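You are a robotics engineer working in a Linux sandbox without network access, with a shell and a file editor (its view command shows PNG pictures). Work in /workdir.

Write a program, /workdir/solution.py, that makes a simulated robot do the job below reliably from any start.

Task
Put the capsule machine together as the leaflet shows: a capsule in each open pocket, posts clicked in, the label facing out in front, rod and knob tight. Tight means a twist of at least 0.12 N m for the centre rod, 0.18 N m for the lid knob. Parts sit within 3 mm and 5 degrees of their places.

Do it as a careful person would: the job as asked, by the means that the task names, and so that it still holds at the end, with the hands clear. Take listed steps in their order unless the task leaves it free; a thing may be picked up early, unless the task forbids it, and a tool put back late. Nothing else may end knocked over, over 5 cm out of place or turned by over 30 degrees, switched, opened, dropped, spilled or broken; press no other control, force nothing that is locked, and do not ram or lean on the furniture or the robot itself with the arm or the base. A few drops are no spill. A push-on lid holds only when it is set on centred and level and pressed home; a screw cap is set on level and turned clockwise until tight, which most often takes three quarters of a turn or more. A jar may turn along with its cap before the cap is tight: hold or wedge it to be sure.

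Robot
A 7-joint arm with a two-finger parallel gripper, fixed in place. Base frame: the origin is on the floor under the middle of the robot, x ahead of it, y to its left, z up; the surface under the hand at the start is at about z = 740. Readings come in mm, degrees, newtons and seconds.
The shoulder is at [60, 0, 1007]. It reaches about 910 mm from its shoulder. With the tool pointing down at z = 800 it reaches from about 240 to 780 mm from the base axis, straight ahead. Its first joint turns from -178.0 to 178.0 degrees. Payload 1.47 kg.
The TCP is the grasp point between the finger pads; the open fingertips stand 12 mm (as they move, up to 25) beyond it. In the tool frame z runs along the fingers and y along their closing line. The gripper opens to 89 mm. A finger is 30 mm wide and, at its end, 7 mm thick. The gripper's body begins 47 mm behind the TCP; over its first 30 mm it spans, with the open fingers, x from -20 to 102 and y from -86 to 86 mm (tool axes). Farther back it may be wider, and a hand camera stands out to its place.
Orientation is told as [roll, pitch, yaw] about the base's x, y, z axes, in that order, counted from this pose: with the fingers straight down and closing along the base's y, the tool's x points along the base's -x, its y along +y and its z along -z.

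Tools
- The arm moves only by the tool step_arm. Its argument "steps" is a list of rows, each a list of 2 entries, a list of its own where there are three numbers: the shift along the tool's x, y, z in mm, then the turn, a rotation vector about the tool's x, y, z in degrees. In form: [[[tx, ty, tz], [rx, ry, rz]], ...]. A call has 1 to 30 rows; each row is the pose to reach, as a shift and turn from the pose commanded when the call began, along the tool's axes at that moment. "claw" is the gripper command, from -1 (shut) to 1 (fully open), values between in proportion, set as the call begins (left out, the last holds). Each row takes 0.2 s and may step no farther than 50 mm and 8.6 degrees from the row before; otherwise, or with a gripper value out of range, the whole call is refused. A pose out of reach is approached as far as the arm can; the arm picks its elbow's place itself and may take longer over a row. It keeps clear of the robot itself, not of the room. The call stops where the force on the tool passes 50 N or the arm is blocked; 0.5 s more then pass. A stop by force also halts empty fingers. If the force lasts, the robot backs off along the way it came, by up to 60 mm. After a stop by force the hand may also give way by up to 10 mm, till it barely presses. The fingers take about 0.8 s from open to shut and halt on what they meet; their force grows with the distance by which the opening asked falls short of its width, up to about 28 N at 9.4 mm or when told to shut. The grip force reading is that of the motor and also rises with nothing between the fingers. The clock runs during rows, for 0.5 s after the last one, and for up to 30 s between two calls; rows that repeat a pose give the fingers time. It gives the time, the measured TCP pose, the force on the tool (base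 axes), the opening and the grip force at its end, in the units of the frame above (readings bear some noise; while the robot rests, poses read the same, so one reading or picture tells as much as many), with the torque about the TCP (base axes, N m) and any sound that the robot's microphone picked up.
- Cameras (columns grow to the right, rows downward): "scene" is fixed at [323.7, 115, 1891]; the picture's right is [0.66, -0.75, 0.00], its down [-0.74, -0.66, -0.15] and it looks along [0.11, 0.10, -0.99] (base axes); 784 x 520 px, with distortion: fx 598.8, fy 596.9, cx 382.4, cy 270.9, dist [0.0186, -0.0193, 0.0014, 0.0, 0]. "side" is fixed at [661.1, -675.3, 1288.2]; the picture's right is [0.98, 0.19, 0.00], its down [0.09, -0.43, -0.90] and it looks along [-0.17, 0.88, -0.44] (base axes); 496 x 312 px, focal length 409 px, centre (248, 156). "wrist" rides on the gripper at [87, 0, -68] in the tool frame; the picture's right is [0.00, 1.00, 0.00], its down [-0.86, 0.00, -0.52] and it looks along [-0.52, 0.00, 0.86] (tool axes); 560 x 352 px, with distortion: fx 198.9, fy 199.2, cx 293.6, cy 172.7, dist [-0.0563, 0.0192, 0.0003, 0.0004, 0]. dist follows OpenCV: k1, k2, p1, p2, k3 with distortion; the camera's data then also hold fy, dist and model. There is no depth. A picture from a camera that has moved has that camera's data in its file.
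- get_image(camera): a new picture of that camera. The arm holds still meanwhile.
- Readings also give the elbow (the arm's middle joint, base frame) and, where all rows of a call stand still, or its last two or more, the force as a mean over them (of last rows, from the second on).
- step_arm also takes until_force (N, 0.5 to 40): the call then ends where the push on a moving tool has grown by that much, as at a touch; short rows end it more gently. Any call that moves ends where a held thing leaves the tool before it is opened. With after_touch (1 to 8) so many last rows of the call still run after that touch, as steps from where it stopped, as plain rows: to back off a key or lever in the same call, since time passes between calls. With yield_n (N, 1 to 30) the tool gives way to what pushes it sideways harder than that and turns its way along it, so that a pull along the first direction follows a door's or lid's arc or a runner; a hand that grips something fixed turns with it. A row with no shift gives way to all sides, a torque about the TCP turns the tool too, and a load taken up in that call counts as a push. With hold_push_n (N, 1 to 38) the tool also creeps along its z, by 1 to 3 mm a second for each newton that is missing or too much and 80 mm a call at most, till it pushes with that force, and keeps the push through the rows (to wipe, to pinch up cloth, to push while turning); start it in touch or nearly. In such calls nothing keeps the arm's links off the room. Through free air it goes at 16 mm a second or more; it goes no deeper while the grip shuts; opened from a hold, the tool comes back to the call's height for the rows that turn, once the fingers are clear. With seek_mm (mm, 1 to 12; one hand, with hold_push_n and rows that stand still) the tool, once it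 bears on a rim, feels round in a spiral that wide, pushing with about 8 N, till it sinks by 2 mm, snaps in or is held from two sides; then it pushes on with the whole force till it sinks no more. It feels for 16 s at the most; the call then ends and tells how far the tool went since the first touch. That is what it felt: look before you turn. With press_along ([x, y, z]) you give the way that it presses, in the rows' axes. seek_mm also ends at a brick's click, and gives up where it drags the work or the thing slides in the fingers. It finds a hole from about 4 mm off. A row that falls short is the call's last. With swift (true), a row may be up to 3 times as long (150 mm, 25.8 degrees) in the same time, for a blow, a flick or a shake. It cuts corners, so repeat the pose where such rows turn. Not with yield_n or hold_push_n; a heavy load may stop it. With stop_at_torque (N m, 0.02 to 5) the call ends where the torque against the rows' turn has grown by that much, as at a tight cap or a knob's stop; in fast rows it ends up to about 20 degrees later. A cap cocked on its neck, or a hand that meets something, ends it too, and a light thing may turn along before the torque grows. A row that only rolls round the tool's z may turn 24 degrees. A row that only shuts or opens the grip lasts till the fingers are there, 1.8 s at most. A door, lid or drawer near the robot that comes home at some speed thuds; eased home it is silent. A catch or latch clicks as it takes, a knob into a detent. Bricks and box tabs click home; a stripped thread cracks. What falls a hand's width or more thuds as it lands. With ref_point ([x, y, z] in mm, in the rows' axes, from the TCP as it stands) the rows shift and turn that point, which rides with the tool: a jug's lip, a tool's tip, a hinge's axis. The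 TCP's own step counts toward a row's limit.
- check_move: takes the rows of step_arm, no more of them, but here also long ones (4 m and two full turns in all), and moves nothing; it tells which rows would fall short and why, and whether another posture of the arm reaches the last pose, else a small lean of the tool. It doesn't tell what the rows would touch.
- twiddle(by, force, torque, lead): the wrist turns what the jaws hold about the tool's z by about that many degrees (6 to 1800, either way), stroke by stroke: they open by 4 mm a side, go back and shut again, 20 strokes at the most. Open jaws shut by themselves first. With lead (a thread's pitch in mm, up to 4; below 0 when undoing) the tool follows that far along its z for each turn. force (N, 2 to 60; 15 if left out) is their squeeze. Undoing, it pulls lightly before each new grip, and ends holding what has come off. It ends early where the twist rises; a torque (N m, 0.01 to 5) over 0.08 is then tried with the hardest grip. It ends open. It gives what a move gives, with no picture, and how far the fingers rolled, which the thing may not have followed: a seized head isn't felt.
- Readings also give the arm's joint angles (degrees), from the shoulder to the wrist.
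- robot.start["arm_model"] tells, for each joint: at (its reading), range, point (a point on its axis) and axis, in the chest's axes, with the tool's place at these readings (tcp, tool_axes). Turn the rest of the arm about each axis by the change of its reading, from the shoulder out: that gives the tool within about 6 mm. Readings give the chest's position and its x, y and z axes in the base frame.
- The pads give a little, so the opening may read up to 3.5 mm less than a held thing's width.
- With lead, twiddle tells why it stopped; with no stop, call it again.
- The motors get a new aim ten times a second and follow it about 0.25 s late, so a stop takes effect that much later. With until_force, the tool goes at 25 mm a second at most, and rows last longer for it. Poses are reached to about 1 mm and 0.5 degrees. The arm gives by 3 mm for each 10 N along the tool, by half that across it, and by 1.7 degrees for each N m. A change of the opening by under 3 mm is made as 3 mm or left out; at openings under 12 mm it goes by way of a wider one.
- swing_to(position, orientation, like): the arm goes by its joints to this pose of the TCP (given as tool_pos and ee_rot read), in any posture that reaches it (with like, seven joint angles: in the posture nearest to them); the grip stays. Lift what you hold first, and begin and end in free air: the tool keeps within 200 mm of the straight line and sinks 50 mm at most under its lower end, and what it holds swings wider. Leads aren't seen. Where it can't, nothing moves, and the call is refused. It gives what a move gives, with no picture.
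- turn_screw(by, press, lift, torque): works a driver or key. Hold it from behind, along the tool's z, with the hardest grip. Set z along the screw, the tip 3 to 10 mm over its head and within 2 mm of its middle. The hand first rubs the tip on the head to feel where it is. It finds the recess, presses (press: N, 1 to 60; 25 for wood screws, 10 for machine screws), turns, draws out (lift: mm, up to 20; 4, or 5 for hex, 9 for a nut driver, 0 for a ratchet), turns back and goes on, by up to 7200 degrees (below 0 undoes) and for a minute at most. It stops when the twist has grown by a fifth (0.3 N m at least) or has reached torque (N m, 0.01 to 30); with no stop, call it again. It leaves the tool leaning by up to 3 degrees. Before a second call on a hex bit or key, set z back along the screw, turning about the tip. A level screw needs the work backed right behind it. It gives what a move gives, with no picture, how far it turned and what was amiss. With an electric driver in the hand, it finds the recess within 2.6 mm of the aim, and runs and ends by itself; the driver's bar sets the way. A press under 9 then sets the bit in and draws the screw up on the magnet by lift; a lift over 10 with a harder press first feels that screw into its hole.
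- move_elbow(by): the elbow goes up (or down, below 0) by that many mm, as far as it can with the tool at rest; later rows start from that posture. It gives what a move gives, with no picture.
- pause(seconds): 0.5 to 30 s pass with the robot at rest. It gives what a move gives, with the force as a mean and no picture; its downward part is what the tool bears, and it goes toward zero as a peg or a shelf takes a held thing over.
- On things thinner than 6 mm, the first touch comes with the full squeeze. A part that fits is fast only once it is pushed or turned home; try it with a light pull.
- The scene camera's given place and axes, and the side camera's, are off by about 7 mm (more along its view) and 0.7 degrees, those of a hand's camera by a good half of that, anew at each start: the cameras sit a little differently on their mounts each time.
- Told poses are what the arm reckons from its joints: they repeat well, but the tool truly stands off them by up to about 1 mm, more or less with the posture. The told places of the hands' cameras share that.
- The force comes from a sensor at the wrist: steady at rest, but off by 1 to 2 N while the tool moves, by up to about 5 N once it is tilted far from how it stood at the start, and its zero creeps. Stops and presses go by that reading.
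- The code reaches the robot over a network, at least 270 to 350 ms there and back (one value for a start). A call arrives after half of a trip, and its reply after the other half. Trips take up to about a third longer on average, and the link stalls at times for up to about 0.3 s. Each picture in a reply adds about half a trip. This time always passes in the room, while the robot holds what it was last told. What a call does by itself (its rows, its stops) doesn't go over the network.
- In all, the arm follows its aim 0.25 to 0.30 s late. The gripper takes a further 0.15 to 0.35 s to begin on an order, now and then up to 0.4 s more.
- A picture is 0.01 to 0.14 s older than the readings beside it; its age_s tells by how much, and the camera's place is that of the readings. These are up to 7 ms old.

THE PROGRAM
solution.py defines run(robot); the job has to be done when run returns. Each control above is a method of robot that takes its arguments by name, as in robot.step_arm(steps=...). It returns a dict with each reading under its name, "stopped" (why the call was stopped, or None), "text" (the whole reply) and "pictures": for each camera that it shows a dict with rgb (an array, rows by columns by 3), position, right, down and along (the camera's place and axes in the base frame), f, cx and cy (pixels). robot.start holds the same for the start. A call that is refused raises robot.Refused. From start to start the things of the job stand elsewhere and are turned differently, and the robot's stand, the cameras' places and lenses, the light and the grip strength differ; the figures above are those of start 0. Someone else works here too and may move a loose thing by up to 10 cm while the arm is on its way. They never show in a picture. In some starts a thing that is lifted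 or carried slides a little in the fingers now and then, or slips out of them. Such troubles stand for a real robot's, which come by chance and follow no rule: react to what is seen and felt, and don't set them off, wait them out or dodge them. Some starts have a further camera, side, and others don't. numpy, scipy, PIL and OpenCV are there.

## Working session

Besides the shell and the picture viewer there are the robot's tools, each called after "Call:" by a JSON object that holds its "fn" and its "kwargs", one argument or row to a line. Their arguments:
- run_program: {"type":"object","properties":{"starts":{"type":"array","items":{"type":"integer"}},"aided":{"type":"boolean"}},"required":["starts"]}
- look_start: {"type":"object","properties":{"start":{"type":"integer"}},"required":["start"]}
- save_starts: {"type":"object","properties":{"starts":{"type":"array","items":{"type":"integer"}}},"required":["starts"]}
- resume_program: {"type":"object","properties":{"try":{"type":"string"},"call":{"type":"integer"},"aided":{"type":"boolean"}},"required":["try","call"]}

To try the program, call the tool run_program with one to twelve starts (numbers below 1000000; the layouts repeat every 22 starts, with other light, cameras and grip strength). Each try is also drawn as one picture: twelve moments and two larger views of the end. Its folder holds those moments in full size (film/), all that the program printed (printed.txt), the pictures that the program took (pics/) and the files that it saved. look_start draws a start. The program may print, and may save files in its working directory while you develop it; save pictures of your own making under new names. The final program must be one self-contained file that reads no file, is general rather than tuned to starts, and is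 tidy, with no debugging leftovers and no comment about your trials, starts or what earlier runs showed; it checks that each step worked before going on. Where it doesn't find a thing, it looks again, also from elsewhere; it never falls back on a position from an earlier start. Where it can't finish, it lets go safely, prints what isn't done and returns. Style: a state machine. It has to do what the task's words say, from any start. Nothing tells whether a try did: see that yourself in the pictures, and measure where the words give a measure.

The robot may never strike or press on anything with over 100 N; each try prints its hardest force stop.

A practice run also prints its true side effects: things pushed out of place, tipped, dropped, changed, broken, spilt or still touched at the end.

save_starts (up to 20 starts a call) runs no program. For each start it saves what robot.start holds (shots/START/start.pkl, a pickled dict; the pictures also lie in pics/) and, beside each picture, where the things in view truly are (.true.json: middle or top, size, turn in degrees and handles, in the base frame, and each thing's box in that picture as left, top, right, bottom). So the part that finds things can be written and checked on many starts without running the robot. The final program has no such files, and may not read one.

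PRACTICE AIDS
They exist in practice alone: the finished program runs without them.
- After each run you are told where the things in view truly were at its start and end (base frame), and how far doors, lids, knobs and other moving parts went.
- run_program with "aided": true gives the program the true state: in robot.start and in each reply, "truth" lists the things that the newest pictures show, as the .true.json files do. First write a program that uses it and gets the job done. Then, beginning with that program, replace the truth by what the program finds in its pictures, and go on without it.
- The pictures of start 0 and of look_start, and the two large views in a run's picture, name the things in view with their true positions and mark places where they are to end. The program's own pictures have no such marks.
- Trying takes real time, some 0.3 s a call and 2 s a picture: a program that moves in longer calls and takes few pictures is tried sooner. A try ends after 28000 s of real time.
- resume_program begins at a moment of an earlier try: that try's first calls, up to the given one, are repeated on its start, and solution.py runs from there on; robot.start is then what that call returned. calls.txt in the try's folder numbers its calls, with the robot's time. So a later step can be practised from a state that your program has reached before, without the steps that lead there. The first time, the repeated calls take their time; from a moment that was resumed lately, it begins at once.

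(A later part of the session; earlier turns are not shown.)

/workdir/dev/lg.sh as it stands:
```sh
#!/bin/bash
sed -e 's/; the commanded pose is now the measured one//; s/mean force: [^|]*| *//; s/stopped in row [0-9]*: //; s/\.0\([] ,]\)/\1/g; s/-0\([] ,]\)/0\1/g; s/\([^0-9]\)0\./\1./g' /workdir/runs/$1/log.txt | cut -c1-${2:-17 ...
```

Call:
{"fn": "run_program", "kwargs": {
  "starts": [150,151,152,153,154,155,156,157,158,159,160,161],
  "aided": false
}}

```text
start 150: the program ran to its end; ended at 1349 s after 561 calls; force stops 0; side effects: none; picture: runs/034_start150/film.png
truly, at the start (base frame, mm): machine body middle [564.0, 348.0, 790.0], turned -39.0 degrees; coin drawer middle [482.0, 199.0, 777.0], turned 17.0 degrees; coin mechanism middle [640.0, 129.0, 769.0], turned -22.0 degrees; deck plate middle [490.0, 525.0, 754.0], turned -47.0 degrees; capsule wheel middle [384.0, 416.0, 755.0], turned -50.0 degrees; brush plate middle [772.0, 200.0, 755.0], turned -66.0 degrees; toy capsule middle [609.0, 54.0, 756.0], turned -33.0 degrees; toy capsule middle [705.0, 27.0, 756.0], turned -36.0 degrees; toy capsule middle [737.0, 89.0, 756.0], turned 135.0 degrees; plain pane middle [301.0, 658.0, 797.0], turned 31.0 degrees; plain pane middle [320.0, 625.0, 797.0], turned 31.0 degrees; plain pane middle [340.0, 592.0, 797.0], turned 31.0 degrees; front pane middle [359.0, 560.0, 797.0], turned 31.0 degrees; machine lid middle [921.0, 116.0, 753.0], turned 136.0 degrees; corner post middle [200.0, 593.0, 806.0], turned -59.0 degrees; corner post middle [228.0, 545.0, 806.0], turned -59.0 degrees
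truly, at the end (base frame, mm): machine body middle [564.0, 348.0, 790.0], turned -39.0 degrees; coin drawer middle [532.0, 360.0, 788.0], turned -39.0 degrees; coin mechanism middle [492.0, 307.0, 811.0], turned -39.0 degrees; deck plate middle [565.0, 349.0, 848.0], turned -39.0 degrees; capsule wheel middle [565.0, 349.0, 854.0], turned -39.0 degrees; brush plate middle [594.0, 325.0, 858.0], turned -39.0 degrees; toy capsule middle [542.0, 322.0, 855.0], turned 2.0 degrees; toy capsule middle [537.0, 372.0, 855.0], turned -75.0 degrees; toy capsule middle [588.0, 378.0, 855.0], turned -159.0 degrees; plain pane middle [510.0, 394.0, 889.0], turned 51.0 degrees; plain pane middle [609.0, 406.0, 889.0], turned -39.0 degrees; plain pane middle [621.0, 306.0, 889.0], turned 52.0 degrees; front pane middle [521.0, 293.0, 889.0], turned -39.0 degrees; machine lid middle [566.0, 350.0, 946.0], turned 141.0 degrees; corner post middle [665.0, 361.0, 884.0], turned -128.0 degrees; corner post middle [576.0, 250.0, 884.0], turned -39.0 degrees
centre rod: tight at 0.22 N m
lid knob: the fingers shut to 0.0 mm instead of 28 mm
lid knob: tight at 0.31 N m
The capsule machine is assembled.
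END calls 561 clock 1348 cpu 64

start 151: the program ran to its end; ended at 1492 s after 566 calls; force stops 0; side effects: none; picture: runs/034_start151/film.png
truly, at the start (base frame, mm): machine body middle [558.0, 334.0, 790.0], turned -45.0 degrees; coin drawer middle [767.0, -140.0, 777.0], turned -144.0 degrees; coin mechanism middle [577.0, 132.0, 769.0], turned -48.0 degrees; deck plate middle [464.0, 524.0, 754.0], turned 37.0 degrees; capsule wheel middle [357.0, 382.0, 755.0], turned -41.0 degrees; brush plate middle [675.0, 231.0, 766.0], turned -88.0 degrees; toy capsule middle [549.0, 26.0, 756.0], turned -142.0 degrees; toy capsule middle [718.0, -63.0, 756.0], turned -36.0 degrees; toy capsule middle [681.0, 65.0, 756.0], turned -43.0 degrees; plain pane middle [303.0, 672.0, 797.0], turned 45.0 degrees; plain pane middle [329.0, 645.0, 797.0], turned 45.0 degrees; plain pane middle [356.0, 618.0, 797.0], turned 45.0 degrees; front pane middle [383.0, 591.0, 797.0], turned 45.0 degrees; machine lid middle [805.0, 147.0, 753.0], turned 136.0 degrees; corner post middle [220.0, 585.0, 806.0], turned -45.0 degrees; corner post middle [259.0, 546.0, 806.0], turned -45.0 degrees
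truly, at the end (base frame, mm): machine body middle [558.0, 334.0, 790.0], turned -45.0 degrees; coin drawer middle [528.0, 350.0, 788.0], turned -45.0 degrees; coin mechanism middle [484.0, 301.0, 811.0], turned -45.0 degrees; deck plate middle [561.0, 337.0, 848.0], turned -45.0 degrees; capsule wheel middle [560.0, 337.0, 854.0], turned -45.0 degrees; brush plate middle [588.0, 310.0, 858.0], turned -45.0 degrees; toy capsule middle [535.0, 312.0, 855.0], turned -112.0 degrees; toy capsule middle [535.0, 363.0, 855.0], turned -83.0 degrees; toy capsule middle [585.0, 362.0, 855.0], turned 16.0 degrees; plain pane middle [511.0, 387.0, 889.0], turned 45.0 degrees; plain pane middle [610.0, 387.0, 889.0], turned -45.0 degrees; plain pane middle [611.0, 287.0, 889.0], turned 45.0 degrees; front pane middle [510.0, 286.0, 889.0], turned -44.0 degrees; machine lid middle [560.0, 337.0, 946.0], turned 135.0 degrees; corner post middle [660.0, 337.0, 884.0], turned -45.0 degrees; corner post middle [560.0, 236.0, 884.0], turned -45.0 degrees
centre rod: tight at 0.18 N m
plain pane 3: the arm was stopped as it rose: 
lid knob: tight at 0.29 N m
The capsule machine is assembled.
END calls 566 clock 1492 cpu 45

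start 152: the program ran to its end; ended at 1432 s after 592 calls; force stops 0; side effects: none; picture: runs/034_start152/film.png
truly, at the start (base frame, mm): machine body middle [550.0, -193.0, 790.0], turned -94.0 degrees; coin drawer middle [430.0, -402.0, 777.0], turned 1.0 degrees; coin mechanism middle [320.0, -286.0, 769.0], turned 129.0 degrees; deck plate middle [580.0, -2.0, 754.0], turned -104.0 degrees; capsule wheel middle [371.0, -59.0, 755.0], turned 165.0 degrees; brush plate middle [533.0, -324.0, 758.0], turned 83.0 degrees; toy capsule middle [329.0, -530.0, 756.0], turned 39.0 degrees; toy capsule middle [316.0, -591.0, 756.0], turned -113.0 degrees; toy capsule middle [509.0, -495.0, 756.0], turned -85.0 degrees; plain pane middle [560.0, 235.0, 797.0], turned 0.0 degrees; plain pane middle [561.0, 197.0, 797.0], turned 0.0 degrees; plain pane middle [561.0, 159.0, 797.0], turned 0.0 degrees; front pane middle [561.0, 121.0, 797.0], turned 0.0 degrees; machine lid middle [703.0, -537.0, 753.0], turned -45.0 degrees; corner post middle [440.0, 230.0, 806.0], turned -90.0 degrees; corner post middle [441.0, 175.0, 806.0], turned -90.0 degrees
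truly, at the end (base frame, mm): machine body middle [550.0, -193.0, 790.0], turned -94.0 degrees; coin drawer middle [542.0, -159.0, 788.0], turned -94.0 degrees; coin mechanism middle [476.0, -158.0, 811.0], turned -94.0 degrees; deck plate middle [552.0, -193.0, 848.0], turned -94.0 degrees; capsule wheel middle [552.0, -194.0, 854.0], turned 176.0 degrees; brush plate middle [550.0, -232.0, 858.0], turned -94.0 degrees; toy capsule middle [554.0, -158.0, 855.0], turned 3.0 degrees; toy capsule middle [516.0, -191.0, 855.0], turned -76.0 degrees; toy capsule middle [588.0, -197.0, 855.0], turned -28.0 degrees; plain pane middle [557.0, -122.0, 889.0], turned -4.0 degrees; plain pane middle [624.0, -197.0, 889.0], turned -94.0 degrees; plain pane middle [549.0, -264.0, 889.0], turned -4.0 degrees; front pane middle [481.0, -188.0, 889.0], turned -94.0 degrees; machine lid middle [553.0, -194.0, 946.0], turned -94.0 degrees; corner post middle [619.0, -268.0, 884.0], turned -95.0 degrees; corner post middle [477.0, -259.0, 884.0], turned -94.0 degrees
centre rod: tight at 0.17 N m
post 2: it slipped out of the fingers
post 4: it slipped out of the fingers
lid knob: tight at 0.28 N m
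The capsule machine is assembled.
END calls 592 clock 1432 cpu 51

start 153: the program ran to its end; ended at 1758 s after 750 calls; force stops 0; side effects: none; picture: runs/034_start153/film.png
truly, at the start (base frame, mm): machine body middle [543.0, -178.0, 790.0], turned -77.0 degrees; coin drawer middle [342.0, -259.0, 777.0], turned 79.0 degrees; coin mechanism middle [319.0, -132.0, 769.0], turned -108.0 degrees; deck plate middle [544.0, 14.0, 754.0], turned 22.0 degrees; capsule wheel middle [316.0, 13.0, 755.0], turned -69.0 degrees; brush plate middle [538.0, -338.0, 767.0], turned -76.0 degrees; toy capsule middle [356.0, -401.0, 756.0], turned -66.0 degrees; toy capsule middle [308.0, -556.0, 756.0], turned -109.0 degrees; toy capsule middle [401.0, -521.0, 756.0], turned -39.0 degrees; plain pane middle [556.0, 248.0, 797.0], turned -3.0 degrees; plain pane middle [554.0, 210.0, 797.0], turned -3.0 degrees; plain pane middle [552.0, 172.0, 797.0], turned -3.0 degrees; front pane middle [550.0, 134.0, 797.0], turned -3.0 degrees; machine lid middle [662.0, -524.0, 753.0], turned -137.0 degrees; corner post middle [436.0, 249.0, 806.0], turned -93.0 degrees; corner post middle [433.0, 194.0, 806.0], turned -93.0 degrees
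truly, at the end (base frame, mm): machine body middle [543.0, -178.0, 790.0], turned -77.0 degrees; coin drawer middle [526.0, -148.0, 787.0], turned 103.0 degrees; coin mechanism middle [463.0, -166.0, 811.0], turned -77.0 degrees; deck plate middle [546.0, -177.0, 848.0], turned -77.0 degrees; capsule wheel middle [546.0, -177.0, 854.0], turned -77.0 degrees; brush plate middle [553.0, -214.0, 858.0], turned -78.0 degrees; toy capsule middle [537.0, -142.0, 855.0], turned -83.0 degrees; toy capsule middle [580.0, -169.0, 855.0], turned -6.0 degrees; toy capsule middle [511.0, -185.0, 855.0], turned 4.0 degrees; plain pane middle [531.0, -108.0, 889.0], turned 13.0 degrees; plain pane middle [615.0, -162.0, 889.0], turned -77.0 degrees; plain pane middle [563.0, -247.0, 889.0], turned 13.0 degrees; front pane middle [477.0, -194.0, 889.0], turned -77.0 degrees; machine lid middle [547.0, -178.0, 946.0], turned -77.0 degrees; corner post middle [631.0, -230.0, 884.0], turned -77.0 degrees; corner post middle [493.0, -262.0, 884.0], turned -77.0 degrees
survey: the arm was stopped on its way: 
coin drawer: it does not go in
centre rod: tight at 0.18 N m
plain pane 2: it slipped out of the fingers
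plain pane 2: what looked like it is something else
plain pane 2: what looked like it is something else
plain pane 2: the fingers shut to 7.1 mm instead of 3 mm
plain pane 2: what looked like it is something else
plain pane 2: it lies flat and was slid along
lid knob: tight at 0.28 N m
The capsule machine is assembled.
END calls 750 clock 1758 cpu 151

start 154: the program ran to its end; ended at 1369 s after 586 calls; force stops 1, the hardest at 59 N; side effects: none; picture: runs/034_start154/film.png
truly, at the start (base frame, mm): machine body middle [489.0, 265.0, 790.0], turned -46.0 degrees; coin drawer middle [418.0, 113.0, 777.0], turned -134.0 degrees; coin mechanism middle [554.0, 130.0, 769.0], turned 107.0 degrees; deck plate middle [431.0, 445.0, 754.0], turned 127.0 degrees; capsule wheel middle [272.0, 309.0, 755.0], turned 154.0 degrees; brush plate middle [670.0, 223.0, 761.0], turned 80.0 degrees; toy capsule middle [510.0, 22.0, 756.0], turned -26.0 degrees; toy capsule middle [765.0, -35.0, 756.0], turned -6.0 degrees; toy capsule middle [615.0, -36.0, 756.0], turned -30.0 degrees; plain pane middle [273.0, 640.0, 797.0], turned 40.0 degrees; plain pane middle [297.0, 611.0, 797.0], turned 40.0 degrees; plain pane middle [322.0, 581.0, 797.0], turned 40.0 degrees; front pane middle [346.0, 552.0, 797.0], turned 40.0 degrees; machine lid middle [862.0, 98.0, 753.0], turned -176.0 degrees; corner post middle [184.0, 559.0, 806.0], turned -50.0 degrees; corner post middle [219.0, 517.0, 806.0], turned -50.0 degrees
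truly, at the end (base frame, mm): machine body middle [489.0, 265.0, 790.0], turned -46.0 degrees; coin drawer middle [461.0, 282.0, 788.0], turned 134.0 degrees; coin mechanism middle [414.0, 235.0, 811.0], turned -47.0 degrees; capsule wheel middle [491.0, 266.0, 854.0], turned 133.0 degrees; brush plate middle [517.0, 238.0, 858.0], turned -47.0 degrees; toy capsule middle [517.0, 289.0, 855.0], turned 31.0 degrees; toy capsule middle [467.0, 291.0, 855.0], turned -46.0 degrees; toy capsule middle [465.0, 240.0, 855.0], turned 1.0 degrees; plain pane middle [442.0, 318.0, 889.0], turned 43.0 degrees; plain pane middle [543.0, 315.0, 889.0], turned -47.0 degrees; plain pane middle [541.0, 216.0, 889.0], turned 44.0 degrees; front pane middle [440.0, 219.0, 890.0], turned -46.0 degrees; machine lid middle [492.0, 268.0, 946.0], turned 133.0 degrees; corner post middle [592.0, 265.0, 884.0], turned -46.0 degrees; corner post middle [489.0, 167.0, 884.0], turned -46.0 degrees; corner post middle [494.0, 368.0, 884.0], turned -47.0 degrees
deck plate: it does not go in
centre rod: tight at 0.18 N m
lid knob: tight at 0.28 N m
The capsule machine is assembled.
END calls 586 clock 1369 cpu 38

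start 155: the program ran to its end; ended at 1416 s after 596 calls; force stops 0; side effects: none; picture: runs/034_start155/film.png
truly, at the start (base frame, mm): machine body middle [513.0, 302.0, 790.0], turned -139.0 degrees; coin drawer middle [407.0, 143.0, 777.0], turned -94.0 degrees; coin mechanism middle [599.0, 40.0, 769.0], turned -41.0 degrees; deck plate middle [398.0, 473.0, 754.0], turned -67.0 degrees; capsule wheel middle [303.0, 275.0, 755.0], turned -43.0 degrees; brush plate middle [666.0, 180.0, 763.0], turned -113.0 degrees; toy capsule middle [568.0, -30.0, 756.0], turned -46.0 degrees; toy capsule middle [693.0, -64.0, 756.0], turned 109.0 degrees; toy capsule middle [644.0, -22.0, 756.0], turned -75.0 degrees; plain pane middle [221.0, 649.0, 797.0], turned 51.0 degrees; plain pane middle [250.0, 625.0, 797.0], turned 51.0 degrees; plain pane middle [279.0, 601.0, 797.0], turned 51.0 degrees; front pane middle [309.0, 577.0, 797.0], turned 51.0 degrees; machine lid middle [839.0, 103.0, 753.0], turned 145.0 degrees; corner post middle [148.0, 553.0, 806.0], turned -39.0 degrees; corner post middle [191.0, 518.0, 806.0], turned -39.0 degrees
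truly, at the end (base frame, mm): machine body middle [513.0, 302.0, 790.0], turned -139.0 degrees; coin drawer middle [531.0, 329.0, 788.0], turned -139.0 degrees; coin mechanism middle [486.0, 379.0, 811.0], turned -139.0 degrees; deck plate middle [515.0, 300.0, 848.0], turned -139.0 degrees; capsule wheel middle [514.0, 300.0, 854.0], turned -49.0 degrees; brush plate middle [486.0, 275.0, 858.0], turned -139.0 degrees; toy capsule middle [542.0, 323.0, 855.0], turned -5.0 degrees; toy capsule middle [538.0, 273.0, 855.0], turned 103.0 degrees; toy capsule middle [491.0, 327.0, 855.0], turned 25.0 degrees; plain pane middle [567.0, 347.0, 889.0], turned -49.0 degrees; plain pane middle [561.0, 246.0, 889.0], turned 41.0 degrees; plain pane middle [460.0, 254.0, 889.0], turned -49.0 degrees; front pane middle [467.0, 354.0, 889.0], turned -139.0 degrees; machine lid middle [514.0, 301.0, 946.0], turned -139.0 degrees; corner post middle [507.0, 200.0, 884.0], turned -49.0 degrees; corner post middle [414.0, 307.0, 884.0], turned -49.0 degrees
capsule 1: it is not where it was seen
centre rod: it is not tight yet
centre rod: tight at 0.19 N m
lid knob: tight at 0.31 N m
The capsule machine is assembled.
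END calls 596 clock 1415 cpu 61

start 156: the program ran to its end; ended at 1420 s after 528 calls; force stops 1, the hardest at 50 N; side effects: none; picture: runs/034_start156/film.png
truly, at the start (base frame, mm): machine body middle [577.0, 207.0, 790.0], turned 20.0 degrees; coin drawer middle [444.0, 101.0, 777.0], turned 22.0 degrees; coin mechanism middle [710.0, -182.0, 769.0], turned -154.0 degrees; deck plate middle [500.0, 404.0, 754.0], turned -39.0 degrees; capsule wheel middle [329.0, 242.0, 755.0], turned -46.0 degrees; brush plate middle [732.0, 277.0, 755.0], turned 60.0 degrees; toy capsule middle [678.0, -13.0, 756.0], turned -53.0 degrees; toy capsule middle [797.0, -121.0, 756.0], turned 58.0 degrees; toy capsule middle [626.0, -70.0, 756.0], turned -41.0 degrees; plain pane middle [251.0, 528.0, 797.0], turned 58.0 degrees; plain pane middle [283.0, 508.0, 797.0], turned 58.0 degrees; plain pane middle [316.0, 488.0, 797.0], turned 58.0 degrees; front pane middle [348.0, 468.0, 797.0], turned 58.0 degrees; machine lid middle [829.0, 31.0, 753.0], turned 136.0 degrees; corner post middle [191.0, 423.0, 806.0], turned -32.0 degrees; corner post middle [238.0, 394.0, 806.0], turned -32.0 degrees
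truly, at the end (base frame, mm): machine body middle [577.0, 207.0, 790.0], turned 20.0 degrees; coin drawer middle [550.0, 186.0, 788.0], turned 20.0 degrees; coin mechanism middle [576.0, 125.0, 811.0], turned 21.0 degrees; deck plate middle [576.0, 209.0, 848.0], turned 21.0 degrees; capsule wheel middle [576.0, 208.0, 854.0], turned -69.0 degrees; brush plate middle [612.0, 222.0, 858.0], turned 21.0 degrees; toy capsule middle [543.0, 196.0, 855.0], turned -32.0 degrees; toy capsule middle [563.0, 242.0, 855.0], turned 169.0 degrees; toy capsule middle [589.0, 174.0, 855.0], turned -125.0 degrees; plain pane middle [510.0, 185.0, 889.0], turned 110.0 degrees; plain pane middle [551.0, 276.0, 889.0], turned 20.0 degrees; plain pane middle [643.0, 233.0, 889.0], turned 110.0 degrees; front pane middle [600.0, 142.0, 889.0], turned 20.0 degrees; machine lid middle [576.0, 208.0, 946.0], turned -159.0 degrees; corner post middle [618.0, 301.0, 884.0], turned -70.0 degrees; corner post middle [667.0, 168.0, 884.0], turned -70.0 degrees
centre rod: tight at 0.15 N m
lid knob: tight at 0.26 N m
The capsule machine is assembled.
END calls 528 clock 1420 cpu 36

start 157: the program ran to its end; ended at 1847 s after 750 calls; force stops 0; side effects: none; picture: runs/034_start157/film.png
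truly, at the start (base frame, mm): machine body middle [493.0, 281.0, 790.0], turned -45.0 degrees; coin drawer middle [596.0, 131.0, 777.0], turned -124.0 degrees; coin mechanism middle [444.0, 112.0, 769.0], turned 21.0 degrees; deck plate middle [332.0, 402.0, 754.0], turned -31.0 degrees; capsule wheel middle [350.0, 192.0, 755.0], turned 53.0 degrees; brush plate middle [712.0, 301.0, 758.0], turned -163.0 degrees; toy capsule middle [602.0, -66.0, 756.0], turned -71.0 degrees; toy capsule middle [784.0, -12.0, 756.0], turned 16.0 degrees; toy capsule middle [690.0, -18.0, 756.0], turned 37.0 degrees; plain pane middle [238.0, 626.0, 797.0], turned 43.0 degrees; plain pane middle [264.0, 598.0, 797.0], turned 43.0 degrees; plain pane middle [290.0, 571.0, 797.0], turned 43.0 degrees; front pane middle [316.0, 543.0, 797.0], turned 43.0 degrees; machine lid middle [831.0, 169.0, 753.0], turned -128.0 degrees; corner post middle [154.0, 541.0, 806.0], turned -47.0 degrees; corner post middle [191.0, 501.0, 806.0], turned -47.0 degrees
truly, at the end (base frame, mm): machine body middle [493.0, 281.0, 790.0], turned -45.0 degrees; coin drawer middle [463.0, 298.0, 788.0], turned 135.0 degrees; coin mechanism middle [418.0, 249.0, 811.0], turned -45.0 degrees; deck plate middle [495.0, 283.0, 848.0], turned -45.0 degrees; capsule wheel middle [495.0, 282.0, 854.0], turned -135.0 degrees; brush plate middle [522.0, 256.0, 858.0], turned -45.0 degrees; toy capsule middle [470.0, 257.0, 855.0], turned -42.0 degrees; toy capsule middle [470.0, 308.0, 855.0], turned 1.0 degrees; toy capsule middle [519.0, 307.0, 855.0], turned 112.0 degrees; plain pane middle [445.0, 334.0, 889.0], turned 45.0 degrees; plain pane middle [545.0, 334.0, 890.0], turned -45.0 degrees; plain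 pane middle [545.0, 233.0, 889.0], turned 45.0 degrees; front pane middle [444.0, 234.0, 889.0], turned -45.0 degrees; machine lid middle [495.0, 284.0, 946.0], turned -45.0 degrees; corner post middle [595.0, 283.0, 884.0], turned -45.0 degrees; corner post middle [495.0, 183.0, 884.0], turned -45.0 degrees
capsule wheel: it does not go all the way in
capsule wheel: it was slid into the open
capsule wheel: there is no way to grip it
capsule wheel: there is no way to grip it
capsule wheel: there is no way to grip it
capsule wheel: there is no way to grip it
capsule wheel: there is no way to grip it
capsule wheel: there is no way to grip it
capsule wheel: there is no way to grip it
capsule wheel: there is no way to grip it
centre rod: tight at 0.18 N m
post 1: it slipped out of the fingers
lid knob: it slipped out of the fingers
lid knob: tight at 0.30 N m
The capsule machine is assembled.
END calls 750 clock 1847 cpu 213

start 158: the program ran to its end; ended at 1384 s after 578 calls; force stops 0; side effects: none; picture: runs/034_start158/film.png
truly, at the start (base frame, mm): machine body middle [396.0, -97.0, 790.0], turned -172.0 degrees; coin drawer middle [356.0, -253.0, 777.0], turned 145.0 degrees; coin mechanism middle [412.0, -349.0, 769.0], turned -109.0 degrees; deck plate middle [586.0, 28.0, 754.0], turned -89.0 degrees; capsule wheel middle [412.0, 96.0, 755.0], turned -93.0 degrees; brush plate middle [577.0, -264.0, 758.0], turned -69.0 degrees; toy capsule middle [343.0, -398.0, 756.0], turned -112.0 degrees; toy capsule middle [432.0, -498.0, 756.0], turned -104.0 degrees; toy capsule middle [500.0, -431.0, 756.0], turned -152.0 degrees; plain pane middle [555.0, 328.0, 797.0], turned 2.0 degrees; plain pane middle [556.0, 290.0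, 797.0], turned 2.0 degrees; plain pane middle [558.0, 252.0, 797.0], turned 2.0 degrees; front pane middle [559.0, 214.0, 797.0], turned 2.0 degrees; machine lid middle [691.0, -483.0, 753.0], turned -45.0 degrees; corner post middle [435.0, 319.0, 806.0], turned -88.0 degrees; corner post middle [437.0, 264.0, 806.0], turned -88.0 degrees
truly, at the end (base frame, mm): machine body middle [396.0, -97.0, 790.0], turned -172.0 degrees; coin drawer middle [426.0, -83.0, 788.0], turned -172.0 degrees; coin mechanism middle [415.0, -18.0, 811.0], turned -172.0 degrees; deck plate middle [396.0, -101.0, 848.0], turned -172.0 degrees; brush plate middle [358.0, -106.0, 858.0], turned -172.0 degrees; toy capsule middle [400.0, -138.0, 855.0], turned -111.0 degrees; toy capsule middle [431.0, -97.0, 855.0], turned -42.0 degrees; toy capsule middle [390.0, -67.0, 855.0], turned -41.0 degrees; plain pane middle [467.0, -90.0, 889.0], turned -82.0 degrees; plain pane middle [405.0, -170.0, 889.0], turned 8.0 degrees; plain pane middle [326.0, -109.0, 889.0], turned -82.0 degrees; front pane middle [386.0, -29.0, 889.0], turned -172.0 degrees; machine lid middle [396.0, -100.0, 946.0], turned -173.0 degrees; corner post middle [335.0, -180.0, 884.0], turned -82.0 degrees; corner post middle [316.0, -39.0, 884.0], turned -82.0 degrees; corner post middle [476.0, -161.0, 884.0], turned -82.0 degrees
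capsule wheel: the fingers shut to 0.0 mm instead of 29 mm
centre rod: tight at 0.20 N m
lid knob: tight at 0.32 N m
The capsule machine is assembled.
END calls 578 clock 1384 cpu 53

start 159: the program ran to its end; ended at 82 s after 53 calls; force stops 0; side effects: none; picture: runs/034_start159/film.png
truly, at the start (base frame, mm): machine body middle [491.0, -182.0, 790.0], turned -5.0 degrees; coin drawer middle [357.0, -321.0, 777.0], turned -103.0 degrees; coin mechanism middle [357.0, -602.0, 769.0], turned 159.0 degrees; deck plate middle [419.0, 13.0, 754.0], turned 120.0 degrees; capsule wheel middle [318.0, -154.0, 755.0], turned 6.0 degrees; brush plate middle [477.0, -343.0, 760.0], turned -118.0 degrees; toy capsule middle [324.0, -471.0, 756.0], turned -71.0 degrees; toy capsule middle [295.0, -406.0, 756.0], turned -75.0 degrees; toy capsule middle [393.0, -459.0, 756.0], turned -100.0 degrees; plain pane middle [563.0, 286.0, 797.0], turned 7.0 degrees; plain pane middle [567.0, 248.0, 797.0], turned 7.0 degrees; plain pane middle [572.0, 211.0, 797.0], turned 7.0 degrees; front pane middle [577.0, 173.0, 797.0], turned 7.0 degrees; machine lid middle [547.0, -518.0, 753.0], turned -17.0 degrees; corner post middle [444.0, 267.0, 806.0], turned -83.0 degrees; corner post middle [451.0, 212.0, 806.0], turned -83.0 degrees
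truly, at the end (base frame, mm): machine body middle [491.0, -182.0, 790.0], turned -5.0 degrees; coin drawer middle [357.0, -321.0, 777.0], turned -103.0 degrees; coin mechanism middle [357.0, -602.0, 769.0], turned 159.0 degrees; deck plate middle [419.0, 13.0, 754.0], turned 120.0 degrees; capsule wheel middle [318.0, -154.0, 755.0], turned 6.0 degrees; brush plate middle [477.0, -343.0, 760.0], turned -118.0 degrees; toy capsule middle [324.0, -471.0, 756.0], turned -71.0 degrees; toy capsule middle [295.0, -406.0, 756.0], turned -75.0 degrees; toy capsule middle [393.0, -459.0, 756.0], turned -100.0 degrees; plain pane middle [563.0, 286.0, 797.0], turned 7.0 degrees; plain pane middle [567.0, 248.0, 797.0], turned 7.0 degrees; plain pane middle [572.0, 211.0, 797.0], turned 7.0 degrees; front pane middle [577.0, 173.0, 797.0], turned 7.0 degrees; machine lid middle [547.0, -518.0, 753.0], turned -17.0 degrees; corner post middle [444.0, 267.0, 806.0], turned -83.0 degrees; corner post middle [451.0, 212.0, 806.0], turned -83.0 degrees
survey: there is no free way for the arm
survey: there is no free way for the arm
survey: there is no free way for the arm
survey: there is no free way for the arm
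survey: there is no free way for the arm
survey: there is no free way for the arm
survey: there is no free way for the arm
survey: there is no free way for the arm
survey: there is no free way for the arm
survey: there is no free way for the arm
survey: there is no free way for the arm
survey: there is no free way for the arm
survey: there is no free way for the arm
survey: there is no free way for the arm
survey: there is no free way for the arm
survey: there is no free way for the arm
survey: there is no free way for the arm
Not done: coin drawer, coin mechanism, deck plate, capsule wheel, brush plate, capsule 1, capsule 2, capsule 3
END calls 53 clock 81 cpu 6

start 160: the program ran to its end; ended at 1941 s after 838 calls; force stops 0; side effects: none; picture: runs/034_start160/film.png
truly, at the start (base frame, mm): machine body middle [461.0, -263.0, 790.0], turned -80.0 degrees; coin drawer middle [611.0, -354.0, 777.0], turned 172.0 degrees; coin mechanism middle [311.0, -193.0, 769.0], turned 45.0 degrees; deck plate middle [568.0, -50.0, 754.0], turned -98.0 degrees; capsule wheel middle [390.0, -76.0, 755.0], turned -93.0 degrees; brush plate middle [497.0, -506.0, 761.0], turned -141.0 degrees; toy capsule middle [387.0, -636.0, 756.0], turned -99.0 degrees; toy capsule middle [301.0, -666.0, 756.0], turned -86.0 degrees; toy capsule middle [317.0, -574.0, 756.0], turned -80.0 degrees; plain pane middle [527.0, 176.0, 797.0], turned -2.0 degrees; plain pane middle [526.0, 138.0, 797.0], turned -2.0 degrees; plain pane middle [524.0, 100.0, 797.0], turned -2.0 degrees; front pane middle [523.0, 62.0, 797.0], turned -2.0 degrees; machine lid middle [532.0, -702.0, 753.0], turned -83.0 degrees; corner post middle [407.0, 176.0, 806.0], turned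 -92.0 degrees; corner post middle [405.0, 121.0, 806.0], turned -92.0 degrees
truly, at the end (base frame, mm): machine body middle [461.0, -263.0, 790.0], turned -80.0 degrees; coin drawer middle [447.0, -234.0, 788.0], turned -79.0 degrees; coin mechanism middle [382.0, -248.0, 811.0], turned -80.0 degrees; deck plate middle [464.0, -262.0, 848.0], turned -80.0 degrees; capsule wheel middle [464.0, -262.0, 854.0], turned -80.0 degrees; brush plate middle [471.0, -299.0, 858.0], turned -80.0 degrees; toy capsule middle [499.0, -257.0, 855.0], turned -179.0 degrees; toy capsule middle [429.0, -269.0, 855.0], turned -32.0 degrees; toy capsule middle [458.0, -228.0, 855.0], turned -99.0 degrees; plain pane middle [451.0, -192.0, 889.0], turned 10.0 degrees; plain pane middle [534.0, -250.0, 890.0], turned -80.0 degrees; plain pane middle [477.0, -333.0, 889.0], turned 10.0 degrees; front pane middle [394.0, -277.0, 889.0], turned -79.0 degrees; machine lid middle [465.0, -263.0, 946.0], turned -80.0 degrees; corner post middle [546.0, -320.0, 884.0], turned -80.0 degrees; corner post middle [407.0, -346.0, 884.0], turned -170.0 degrees
coin drawer: it does not go in
coin drawer: it does not go in
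coin drawer: it was put down for a new grip
coin drawer: it slipped out of the fingers
coin mechanism: it slipped out of the fingers
coin mechanism: it was put down for a new grip
coin mechanism: it was put down for a new grip
centre rod: tight at 0.19 N m
front pane: it slipped out of the fingers
lid knob: tight at 0.25 N m
The capsule machine is assembled.
END calls 838 clock 1941 cpu 128

start 161: the program ran to its end; ended at 1591 s after 636 calls; force stops 0; side effects: none; picture: runs/034_start161/film.png
truly, at the start (base frame, mm): machine body middle [513.0, -267.0, 790.0], turned -91.0 degrees; coin drawer middle [342.0, -314.0, 777.0], turned 48.0 degrees; coin mechanism middle [437.0, -485.0, 769.0], turned 176.0 degrees; deck plate middle [592.0, -86.0, 754.0], turned 174.0 degrees; capsule wheel middle [349.0, -89.0, 755.0], turned 177.0 degrees; brush plate middle [695.0, -232.0, 755.0], turned -168.0 degrees; toy capsule middle [312.0, -537.0, 756.0], turned -60.0 degrees; toy capsule middle [409.0, -623.0, 756.0], turned -33.0 degrees; toy capsule middle [386.0, -546.0, 756.0], turned -102.0 degrees; plain pane middle [613.0, 190.0, 797.0], turned 12.0 degrees; plain pane middle [621.0, 153.0, 797.0], turned 12.0 degrees; plain pane middle [629.0, 116.0, 797.0], turned 12.0 degrees; front pane middle [636.0, 79.0, 797.0], turned 12.0 degrees; machine lid middle [593.0, -612.0, 753.0], turned 18.0 degrees; corner post middle [497.0, 162.0, 806.0], turned -78.0 degrees; corner post middle [508.0, 108.0, 806.0], turned -78.0 degrees
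truly, at the end (base frame, mm): machine body middle [513.0, -267.0, 790.0], turned -91.0 degrees; coin drawer middle [504.0, -234.0, 788.0], turned 89.0 degrees; coin mechanism middle [438.0, -236.0, 811.0], turned -92.0 degrees; deck plate middle [516.0, -266.0, 848.0], turned -91.0 degrees; capsule wheel middle [516.0, -266.0, 854.0], turned 179.0 degrees; brush plate middle [515.0, -304.0, 858.0], turned -91.0 degrees; toy capsule middle [552.0, -265.0, 855.0], turned 22.0 degrees; toy capsule middle [517.0, -230.0, 855.0], turned -67.0 degrees; toy capsule middle [479.0, -265.0, 855.0], turned -73.0 degrees; plain pane middle [519.0, -196.0, 889.0], turned -1.0 degrees; plain pane middle [587.0, -269.0, 890.0], turned -91.0 degrees; plain pane middle [514.0, -338.0, 889.0], turned -1.0 degrees; front pane middle [445.0, -265.0, 889.0], turned -91.0 degrees; machine lid middle [517.0, -268.0, 946.0], turned 89.0 degrees; corner post middle [585.0, -340.0, 884.0], turned -91.0 degrees; corner post middle [443.0, -336.0, 884.0], turned -91.0 degrees
capsule wheel: it slipped out of the fingers
centre rod: tight at 0.20 N m
plain pane 2: it slipped out of the fingers
plain pane 2: it lies flat and was slid along
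lid knob: tight at 0.29 N m
The capsule machine is assembled.
END calls 636 clock 1591 cpu 67
```

```bash
cd /workdir && head -20 runs/034_start159/log.txt | cut -c1-200; cut -c1-330 runs/034_start159/trace.txt | head -32; cat dev/tr.py dev/lg2.sh
```

```text
7@18 SETBACK
survey: there is no free way for the arm
11@23 SETBACK
survey: there is no free way for the arm
13@26 SETBACK
survey: there is no free way for the arm
15@29 SETBACK
survey: there is no free way for the arm
19@34 SETBACK
survey: there is no free way for the arm
21@37 SETBACK
survey: there is no free way for the arm
23@40 SETBACK
survey: there is no free way for the arm
27@46 SETBACK
survey: there is no free way for the arm
29@48 SETBACK
survey: there is no free way for the arm
31@51 SETBACK
survey: there is no free way for the arm
2 step_arm {'steps': (30, [[-27.54, 70.965, -35.138], [23.468, -15.515, -112.203]])} -> t 7.2 [426.9, 40.0, 1142.7] [-22.3, 9.2, 112.1] F [-0.2, -0.9, -0.4] M [0.13, -0.06, 0.05] w 88.8 q [-74.5, -66.8, 37.3, 125.4, 53.0, 93.5, 27.1] 
3 step_arm {'steps': (23, [[-162.474, -60.555, 67.926], [18.046, 0.14, -91.07]])} -> t 12.7 [444.7, 213.4, 1076.5] [0.1, 32.9, -151.0] F [-0.2, -0.8, 0.0] M [0.12, -0.05, 0.04] w 88.8 q [-65.3, -82.5, 47.6, 133.7, 80.4, 94.0, -52.0] 
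4 move_elbow {'by': np.float64(204.53958295283405)} -> t 13.9 [444.7, 213.1, 1076.6] [0.1, 32.9, -151.1] F [-0.1, -0.9, -0.1] M [0.13, -0.03, 0.06] w 88.8 q [-65.3, -82.4, 47.6, 133.7, 80.4, 94.0, -52.0] out of reach, approached as far as the arm can: row 1
6 step_arm {'steps': (4, [[43.454, 0.117, -67.169], [0.0, -0.0, -0.0]])} -> t 16.5 [444.5, 212.4, 1156.8] [0.1, 32.9, -151.1] F [0.0, -0.9, -0.2] M [0.12, -0.03, 0.06] w 88.8 q [-71.0, -75.5, 40.4, 121.1, 75.0, 100.7, -49.7] 
7 move_elbow {'by': np.float64(165.40992408435181)} -> t 17.7 [444.5, 212.4, 1156.0] [0.1, 32.9, -151.1] F [0.0, -0.9, -0.2] M [0.13, -0.02, 0.06] w 88.8 q [-71.0, -75.6, 40.4, 121.2, 75.1, 100.7, -49.7] out of reach, approached as far as the arm can: row 1
8 step_arm {'steps': (5, [[-46.89, -61.801, 64.542], [4.541, 0.106, -6.852]])} -> t 19.6 [410.7, 264.4, 1076.6] [0.0, 33.1, -142.8] F [0.0, -0.7, 0.2] M [0.1, 0.0, 0.05] w 88.8 q [-63.4, -88.9, 45.2, 133.7, 85.0, 102.3, -53.3] 
10 step_arm {'steps': (4, [[43.571, -0.0, -67.094], [0.0, -0.0, 0.0]])} -> t 22.1 [411.0, 264.8, 1157.3] [-0.1, 33.0, -142.7] F [0.0, -0.8, 0.0] M [0.11, -0.01, 0.04] w 88.8 q [-69.6, -80.5, 37.9, 120.7, 80.0, 108.3, -51.4] 
11 move_elbow {'by': np.float64(188.33114988720104)} -> t 23.4 [411.1, 264.7, 1156.9] [-0.1, 33.0, -142.8] F [0.0, -0.6, -0.1] M [0.09, -0.01, 0.03] w 88.8 q [-69.5, -80.5, 37.9, 120.8, 80.0, 108.2, -51.4] out of reach, approached as far as the arm can: row 1
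12 step_arm {'steps': (2, [[18.028, -0.048, -27.76], [0.0, -0.0, -0.0]])} -> t 25.0 [410.9, 264.3, 1189.8] [-0.1, 33.0, -142.8] F [0.3, -0.6, 0.2] M [0.09, 0.03, 0.05] w 88.8 q [-71.3, -76.3, 36.0, 114.9, 78.3, 109.9, -50.1] 
13 move_elbow {'by': np.float64(168.56627701673779)} -> t 26.1 [410.8, 264.2, 1189.8] [-0.1, 33.0, -142.8] F [0.0, -0.6, 0.1] M [0.09, -0.01, 0.03] w 88.8 q [-71.2, -76.3, 36.0, 114.9, 78.3, 109.9, -50.1] out of reach, approached as far as the arm can: row 1
14 step_arm {'steps': (1, [[0.109, -0.0, -0.168], [0.0, -0.0, -0.0]])} -> t 27.6 [410.8, 264.2, 1189.9] [-0.1, 33.0, -142.8] F [0.0, -0.7, 0.1] M [0.11, -0.01, 0.04] w 88.8 q [-71.2, -76.3, 36.0, 114.9, 78.3, 109.9, -50.1] 
15 move_elbow {'by': np.float64(168.52514815085237)} -> t 28.7 [410.8, 264.2, 1189.9] [-0.1, 33.0, -142.8] F [0.0, -0.6, 0.2] M [0.09, 0.0, 0.04] w 88.8 q [-71.2, -76.3, 36.0, 114.9, 78.3, 109.9, -50.1] out of reach, approached as far as the arm can: row 1
16 step_arm {'steps': (5, [[-61.714, 0.146, 95.436], [-0.173, 0.0, 0.113]])} -> t 30.7 [411.1, 264.5, 1076.0] [-0.1, 33.0, -142.8] F [0.0, -0.7, 0.0] M [0.09, -0.01, 0.05] w 88.8 q [-65.0, -90.3, 44.6, 133.6, 86.1, 104.2, -53.5] 
18 step_arm {'steps': (4, [[43.571, 0.0, -67.094], [-0.0, -0.0, 0.0]])} -> t 33.2 [410.9, 264.7, 1157.1] [-0.1, 33.0, -142.8] F [-0.1, -0.5, 0.0] M [0.08, -0.03, 0.02] w 88.8 q [-69.6, -80.5, 37.9, 120.7, 80.0, 108.3, -51.4] 
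19 move_elbow {'by': np.float64(188.27023470101562)} -> t 34.5 [410.9, 264.6, 1156.7] [-0.1, 33.0, -142.8] F [-0.1, -0.5, 0.0] M [0.08, -0.02, 0.03] w 88.8 q [-69.5, -80.6, 37.9, 120.9, 80.0, 108.2, -51.4] out of reach, approached as far as the arm can: row 1
20 step_arm {'steps': (2, [[18.136, -0.049, -27.928], [0.0, -0.0, -0.0]])} -> t 36.2 [410.5, 264.5, 1190.0] [0.0, 33.1, -142.8] F [0.0, -0.6, 0.1] M [0.08, -0.01, 0.04] w 88.8 q [-71.3, -76.4, 35.9, 114.9, 78.3, 110.0, -50.0] 
21 move_elbow {'by': np.float64(168.81494072529222)} -> t 37.4 [410.4, 264.3, 1189.9] [-0.1, 33.1, -142.8] F [-0.1, -0.7, 0.0] M [0.1, -0.03, 0.04] w 88.8 q [-71.3, -76.4, 35.9, 115.0, 78.4, 109.9, -50.1] out of reach, approached as far as the arm can: row 1
22 step_arm {'steps': (1, [[0.055, -0.0, -0.084], [-0.0, 0.0, 0.0]])} -> t 38.8 [410.4, 264.3, 1189.9] [-0.1, 33.1, -142.8] F [-0.2, -0.6, 0.0] M [0.08, -0.04, 0.03] w 88.8 q [-71.3, -76.4, 35.9, 115.0, 78.4, 109.9, -50.1] 
23 move_elbow {'by': np.float64(168.739407342282)} -> t 40.0 [410.4, 264.3, 1189.9] [-0.1, 33.1, -142.8] F [-0.1, -0.7, 0.0] M [0.11, -0.03, 0.04] w 88.8 q [-71.3, -76.4, 35.9, 115.0, 78.4, 109.9, -50.1] out of reach, approached as far as the arm can: row 1
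24 step_arm {'steps': (5, [[-61.664, 0.468, 95.468], [-0.173, -0.1, 0.113]])} -> t 41.9 [411.7, 264.0, 1075.8] [0.0, 33.1, -143.3] F [0.0, -0.6, -0.1] M [0.09, -0.02, 0.05] w 88.8 q [-65.2, -90.7, 44.6, 133.7, 86.2, 104.2, -53.0] 
26 step_arm {'steps': (4, [[43.571, -0.0, -67.094], [0.0, 0.0, -0.0]])} -> t 44.5 [411.5, 264.8, 1156.7] [0.0, 33.0, -143.2] F [0.1, -0.7, 0.0] M [0.1, -0.01, 0.04] w 88.8 q [-69.4, -80.6, 38.0, 120.8, 79.9, 107.8, -50.8] 
27 move_elbow {'by': np.float64(189.0018312076486)} -> t 45.7 [411.5, 264.8, 1156.2] [-0.1, 33.1, -143.3] F [0.2, -0.6, -0.1] M [0.08, 0.0, 0.05] w 88.8 q [-69.3, -80.7, 38.1, 120.9, 79.9, 107.8, -50.9] out of reach, approached as far as the arm can: row 1
28 step_arm {'steps': (2, [[18.458, -0.049, -28.315], [-0.0, 0.0, 0.0]])} -> t 47.2 [411.1, 264.7, 1189.8] [-0.1, 33.0, -143.3] F [0.0, -0.6, -0.1] M [0.1, -0.02, 0.05] w 88.8 q [-71.5, -76.6, 35.8, 114.8, 78.4, 110.1, -49.6] 
29 move_elbow {'by': np.float64(170.03742675729518)} -> t 48.5 [411.2, 264.5, 1190.0] [-0.1, 33.1, -143.3] F [0.0, -0.6, -0.1] M [0.09, -0.02, 0.05] w 88.8 q [-71.5, -76.6, 35.8, 114.8, 78.5, 110.0, -49.6] out of reach, approached as far as the arm can: row 1
30 step_arm {'steps': (1, [[0.0, 0.0, 0.0], [-0.0, 0.0, 0.0]])} -> t 49.9 [411.2, 264.5, 1190.0] [-0.1, 33.1, -143.3] F [0.0, -0.6, -0.2] M [0.09, -0.03, 0.04] w 88.8 q [-71.5, -76.6, 35.8, 114.8, 78.5, 110.0, -49.6] mean force: [0.02, -0.68, -0.07]
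31 move_elbow {'by': np.float64(169.91456450372448)} -> t 51.1 [411.2, 264.5, 1190.0] [-0.1, 33.1, -143.3] F [0.0, -0.8, -0.1] M [0.11, -0.02, 0.06] w 88.8 q [-71.5, -76.6, 35.8, 114.8, 78.5, 110.0, -49.6] out of reach, approached as far as the arm can: row 1
32 step_arm {'steps': (5, [[-62.354, 0.145, 95.139], [0.099, -0.1, -0.306]])} -> t 53.0 [411.3, 264.2, 1075.8] [0.5, 32.9, -142.4] F [0.0, -0.7, 0.1] M [0.1, 0.0, 0.05] w 88.8 q [-65.2, -90.7, 44.5, 133.5, 86.1, 104.3, -53.6] 
34 step_arm {'steps': (4, [[43.571, 0.0, -67.094], [-0.0, 0.0, 0.0]])} -> t 55.5 [411.1, 264.6, 1156.2] [0.5, 32.9, -142.4] F [0.1, -0.8, 0.0] M [0.11, -0.02, 0.05] w 88.8 q [-69.8, -80.9, 37.8, 120.7, 80.0, 108.4, -51.6] 
35 move_elbow {'by': np.float64(190.304607655258)} -> t 56.7 [411.1, 264.7, 1156.2] [0.4, 32.9, -142.4] F [0.0, -0.7, -0.1] M [0.11, -0.04, 0.05] w 88.8 q [-69.8, -80.9, 37.8, 120.8, 80.0, 108.4, -51.6] out of reach, approached as far as the arm can: row 1
36 step_arm {'steps': (2, [[18.359, 0.198, -28.378], [0.0, -0.0, 0.0]])} -> t 58.3 [410.6, 264.7, 1190.4] [0.4, 32.9, -142.4] F [-0.2, -0.7, 0.0] M [0.11, -0.03, 0.05] w 88.8 q [-71.6, -76.5, 35.8, 114.6, 78.3, 110.2, -50.3] 
37 move_elbow {'by': np.float64(169.5831134790967)} -> t 59.5 [410.8, 264.5, 1190.2] [0.4, 32.9, -142.4] F [0.1, -0.7, -0.1] M [0.1, -0.01, 0.06] w 88.8 q [-71.6, -76.5, 35.8, 114.7, 78.3, 110.1, -50.3] out of reach, approached as far as the arm can: row 1
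38 step_arm {'steps': (1, [[0.0, 0.0, 0.0], [0.0, -0.0, 0.0]])} -> t 60.9 [410.8, 264.5, 1190.2] [0.4, 32.9, -142.4] F [0.1, -0.7, 0.0] M [0.11, 0.0, 0.06] w 88.8 q [-71.6, -76.5, 35.8, 114.7, 78.3, 110.1, -50.3] mean force: [0.03, -0.74, -0.06]
# tr.py run a b : compact trace
import sys,re
d='/workdir/runs/'+sys.argv[1].replace('_','_start')
for l in open(d+'/trace.txt'):
    if int(sys.argv[2])<=int(l.split()[0])<=int(sys.argv[3]):
        l=re.sub(r' M \[.*?\]','',l);l=re.sub(r'(-?\d+)\.\d+',r'\1',l).replace(', ',' ').replace("'",'').replace('step_arm {steps: ','s').replace('-0 ','0 ').replace('-0]','0]')
        l=re.sub(r'stops so far: \d+ the hardest at','max',l);print(l.strip()[:int(sys.argv[4]) if len(sys.argv)>4 else 230])
#!/bin/bash
# compact log: collapses runs of "sunk"
bash /workdir/dev/lg.sh $1 ${2:-150} | grep -v "stock\|body q\|plan score\|SETBACK" | sed -e 's/ M \[[^]]*\]//' | awk '/ sunk /{n++; last=$0; if(n<=2) print; next} {if(n>2) print "   ...(" n ") " last; n=0; print}'
```

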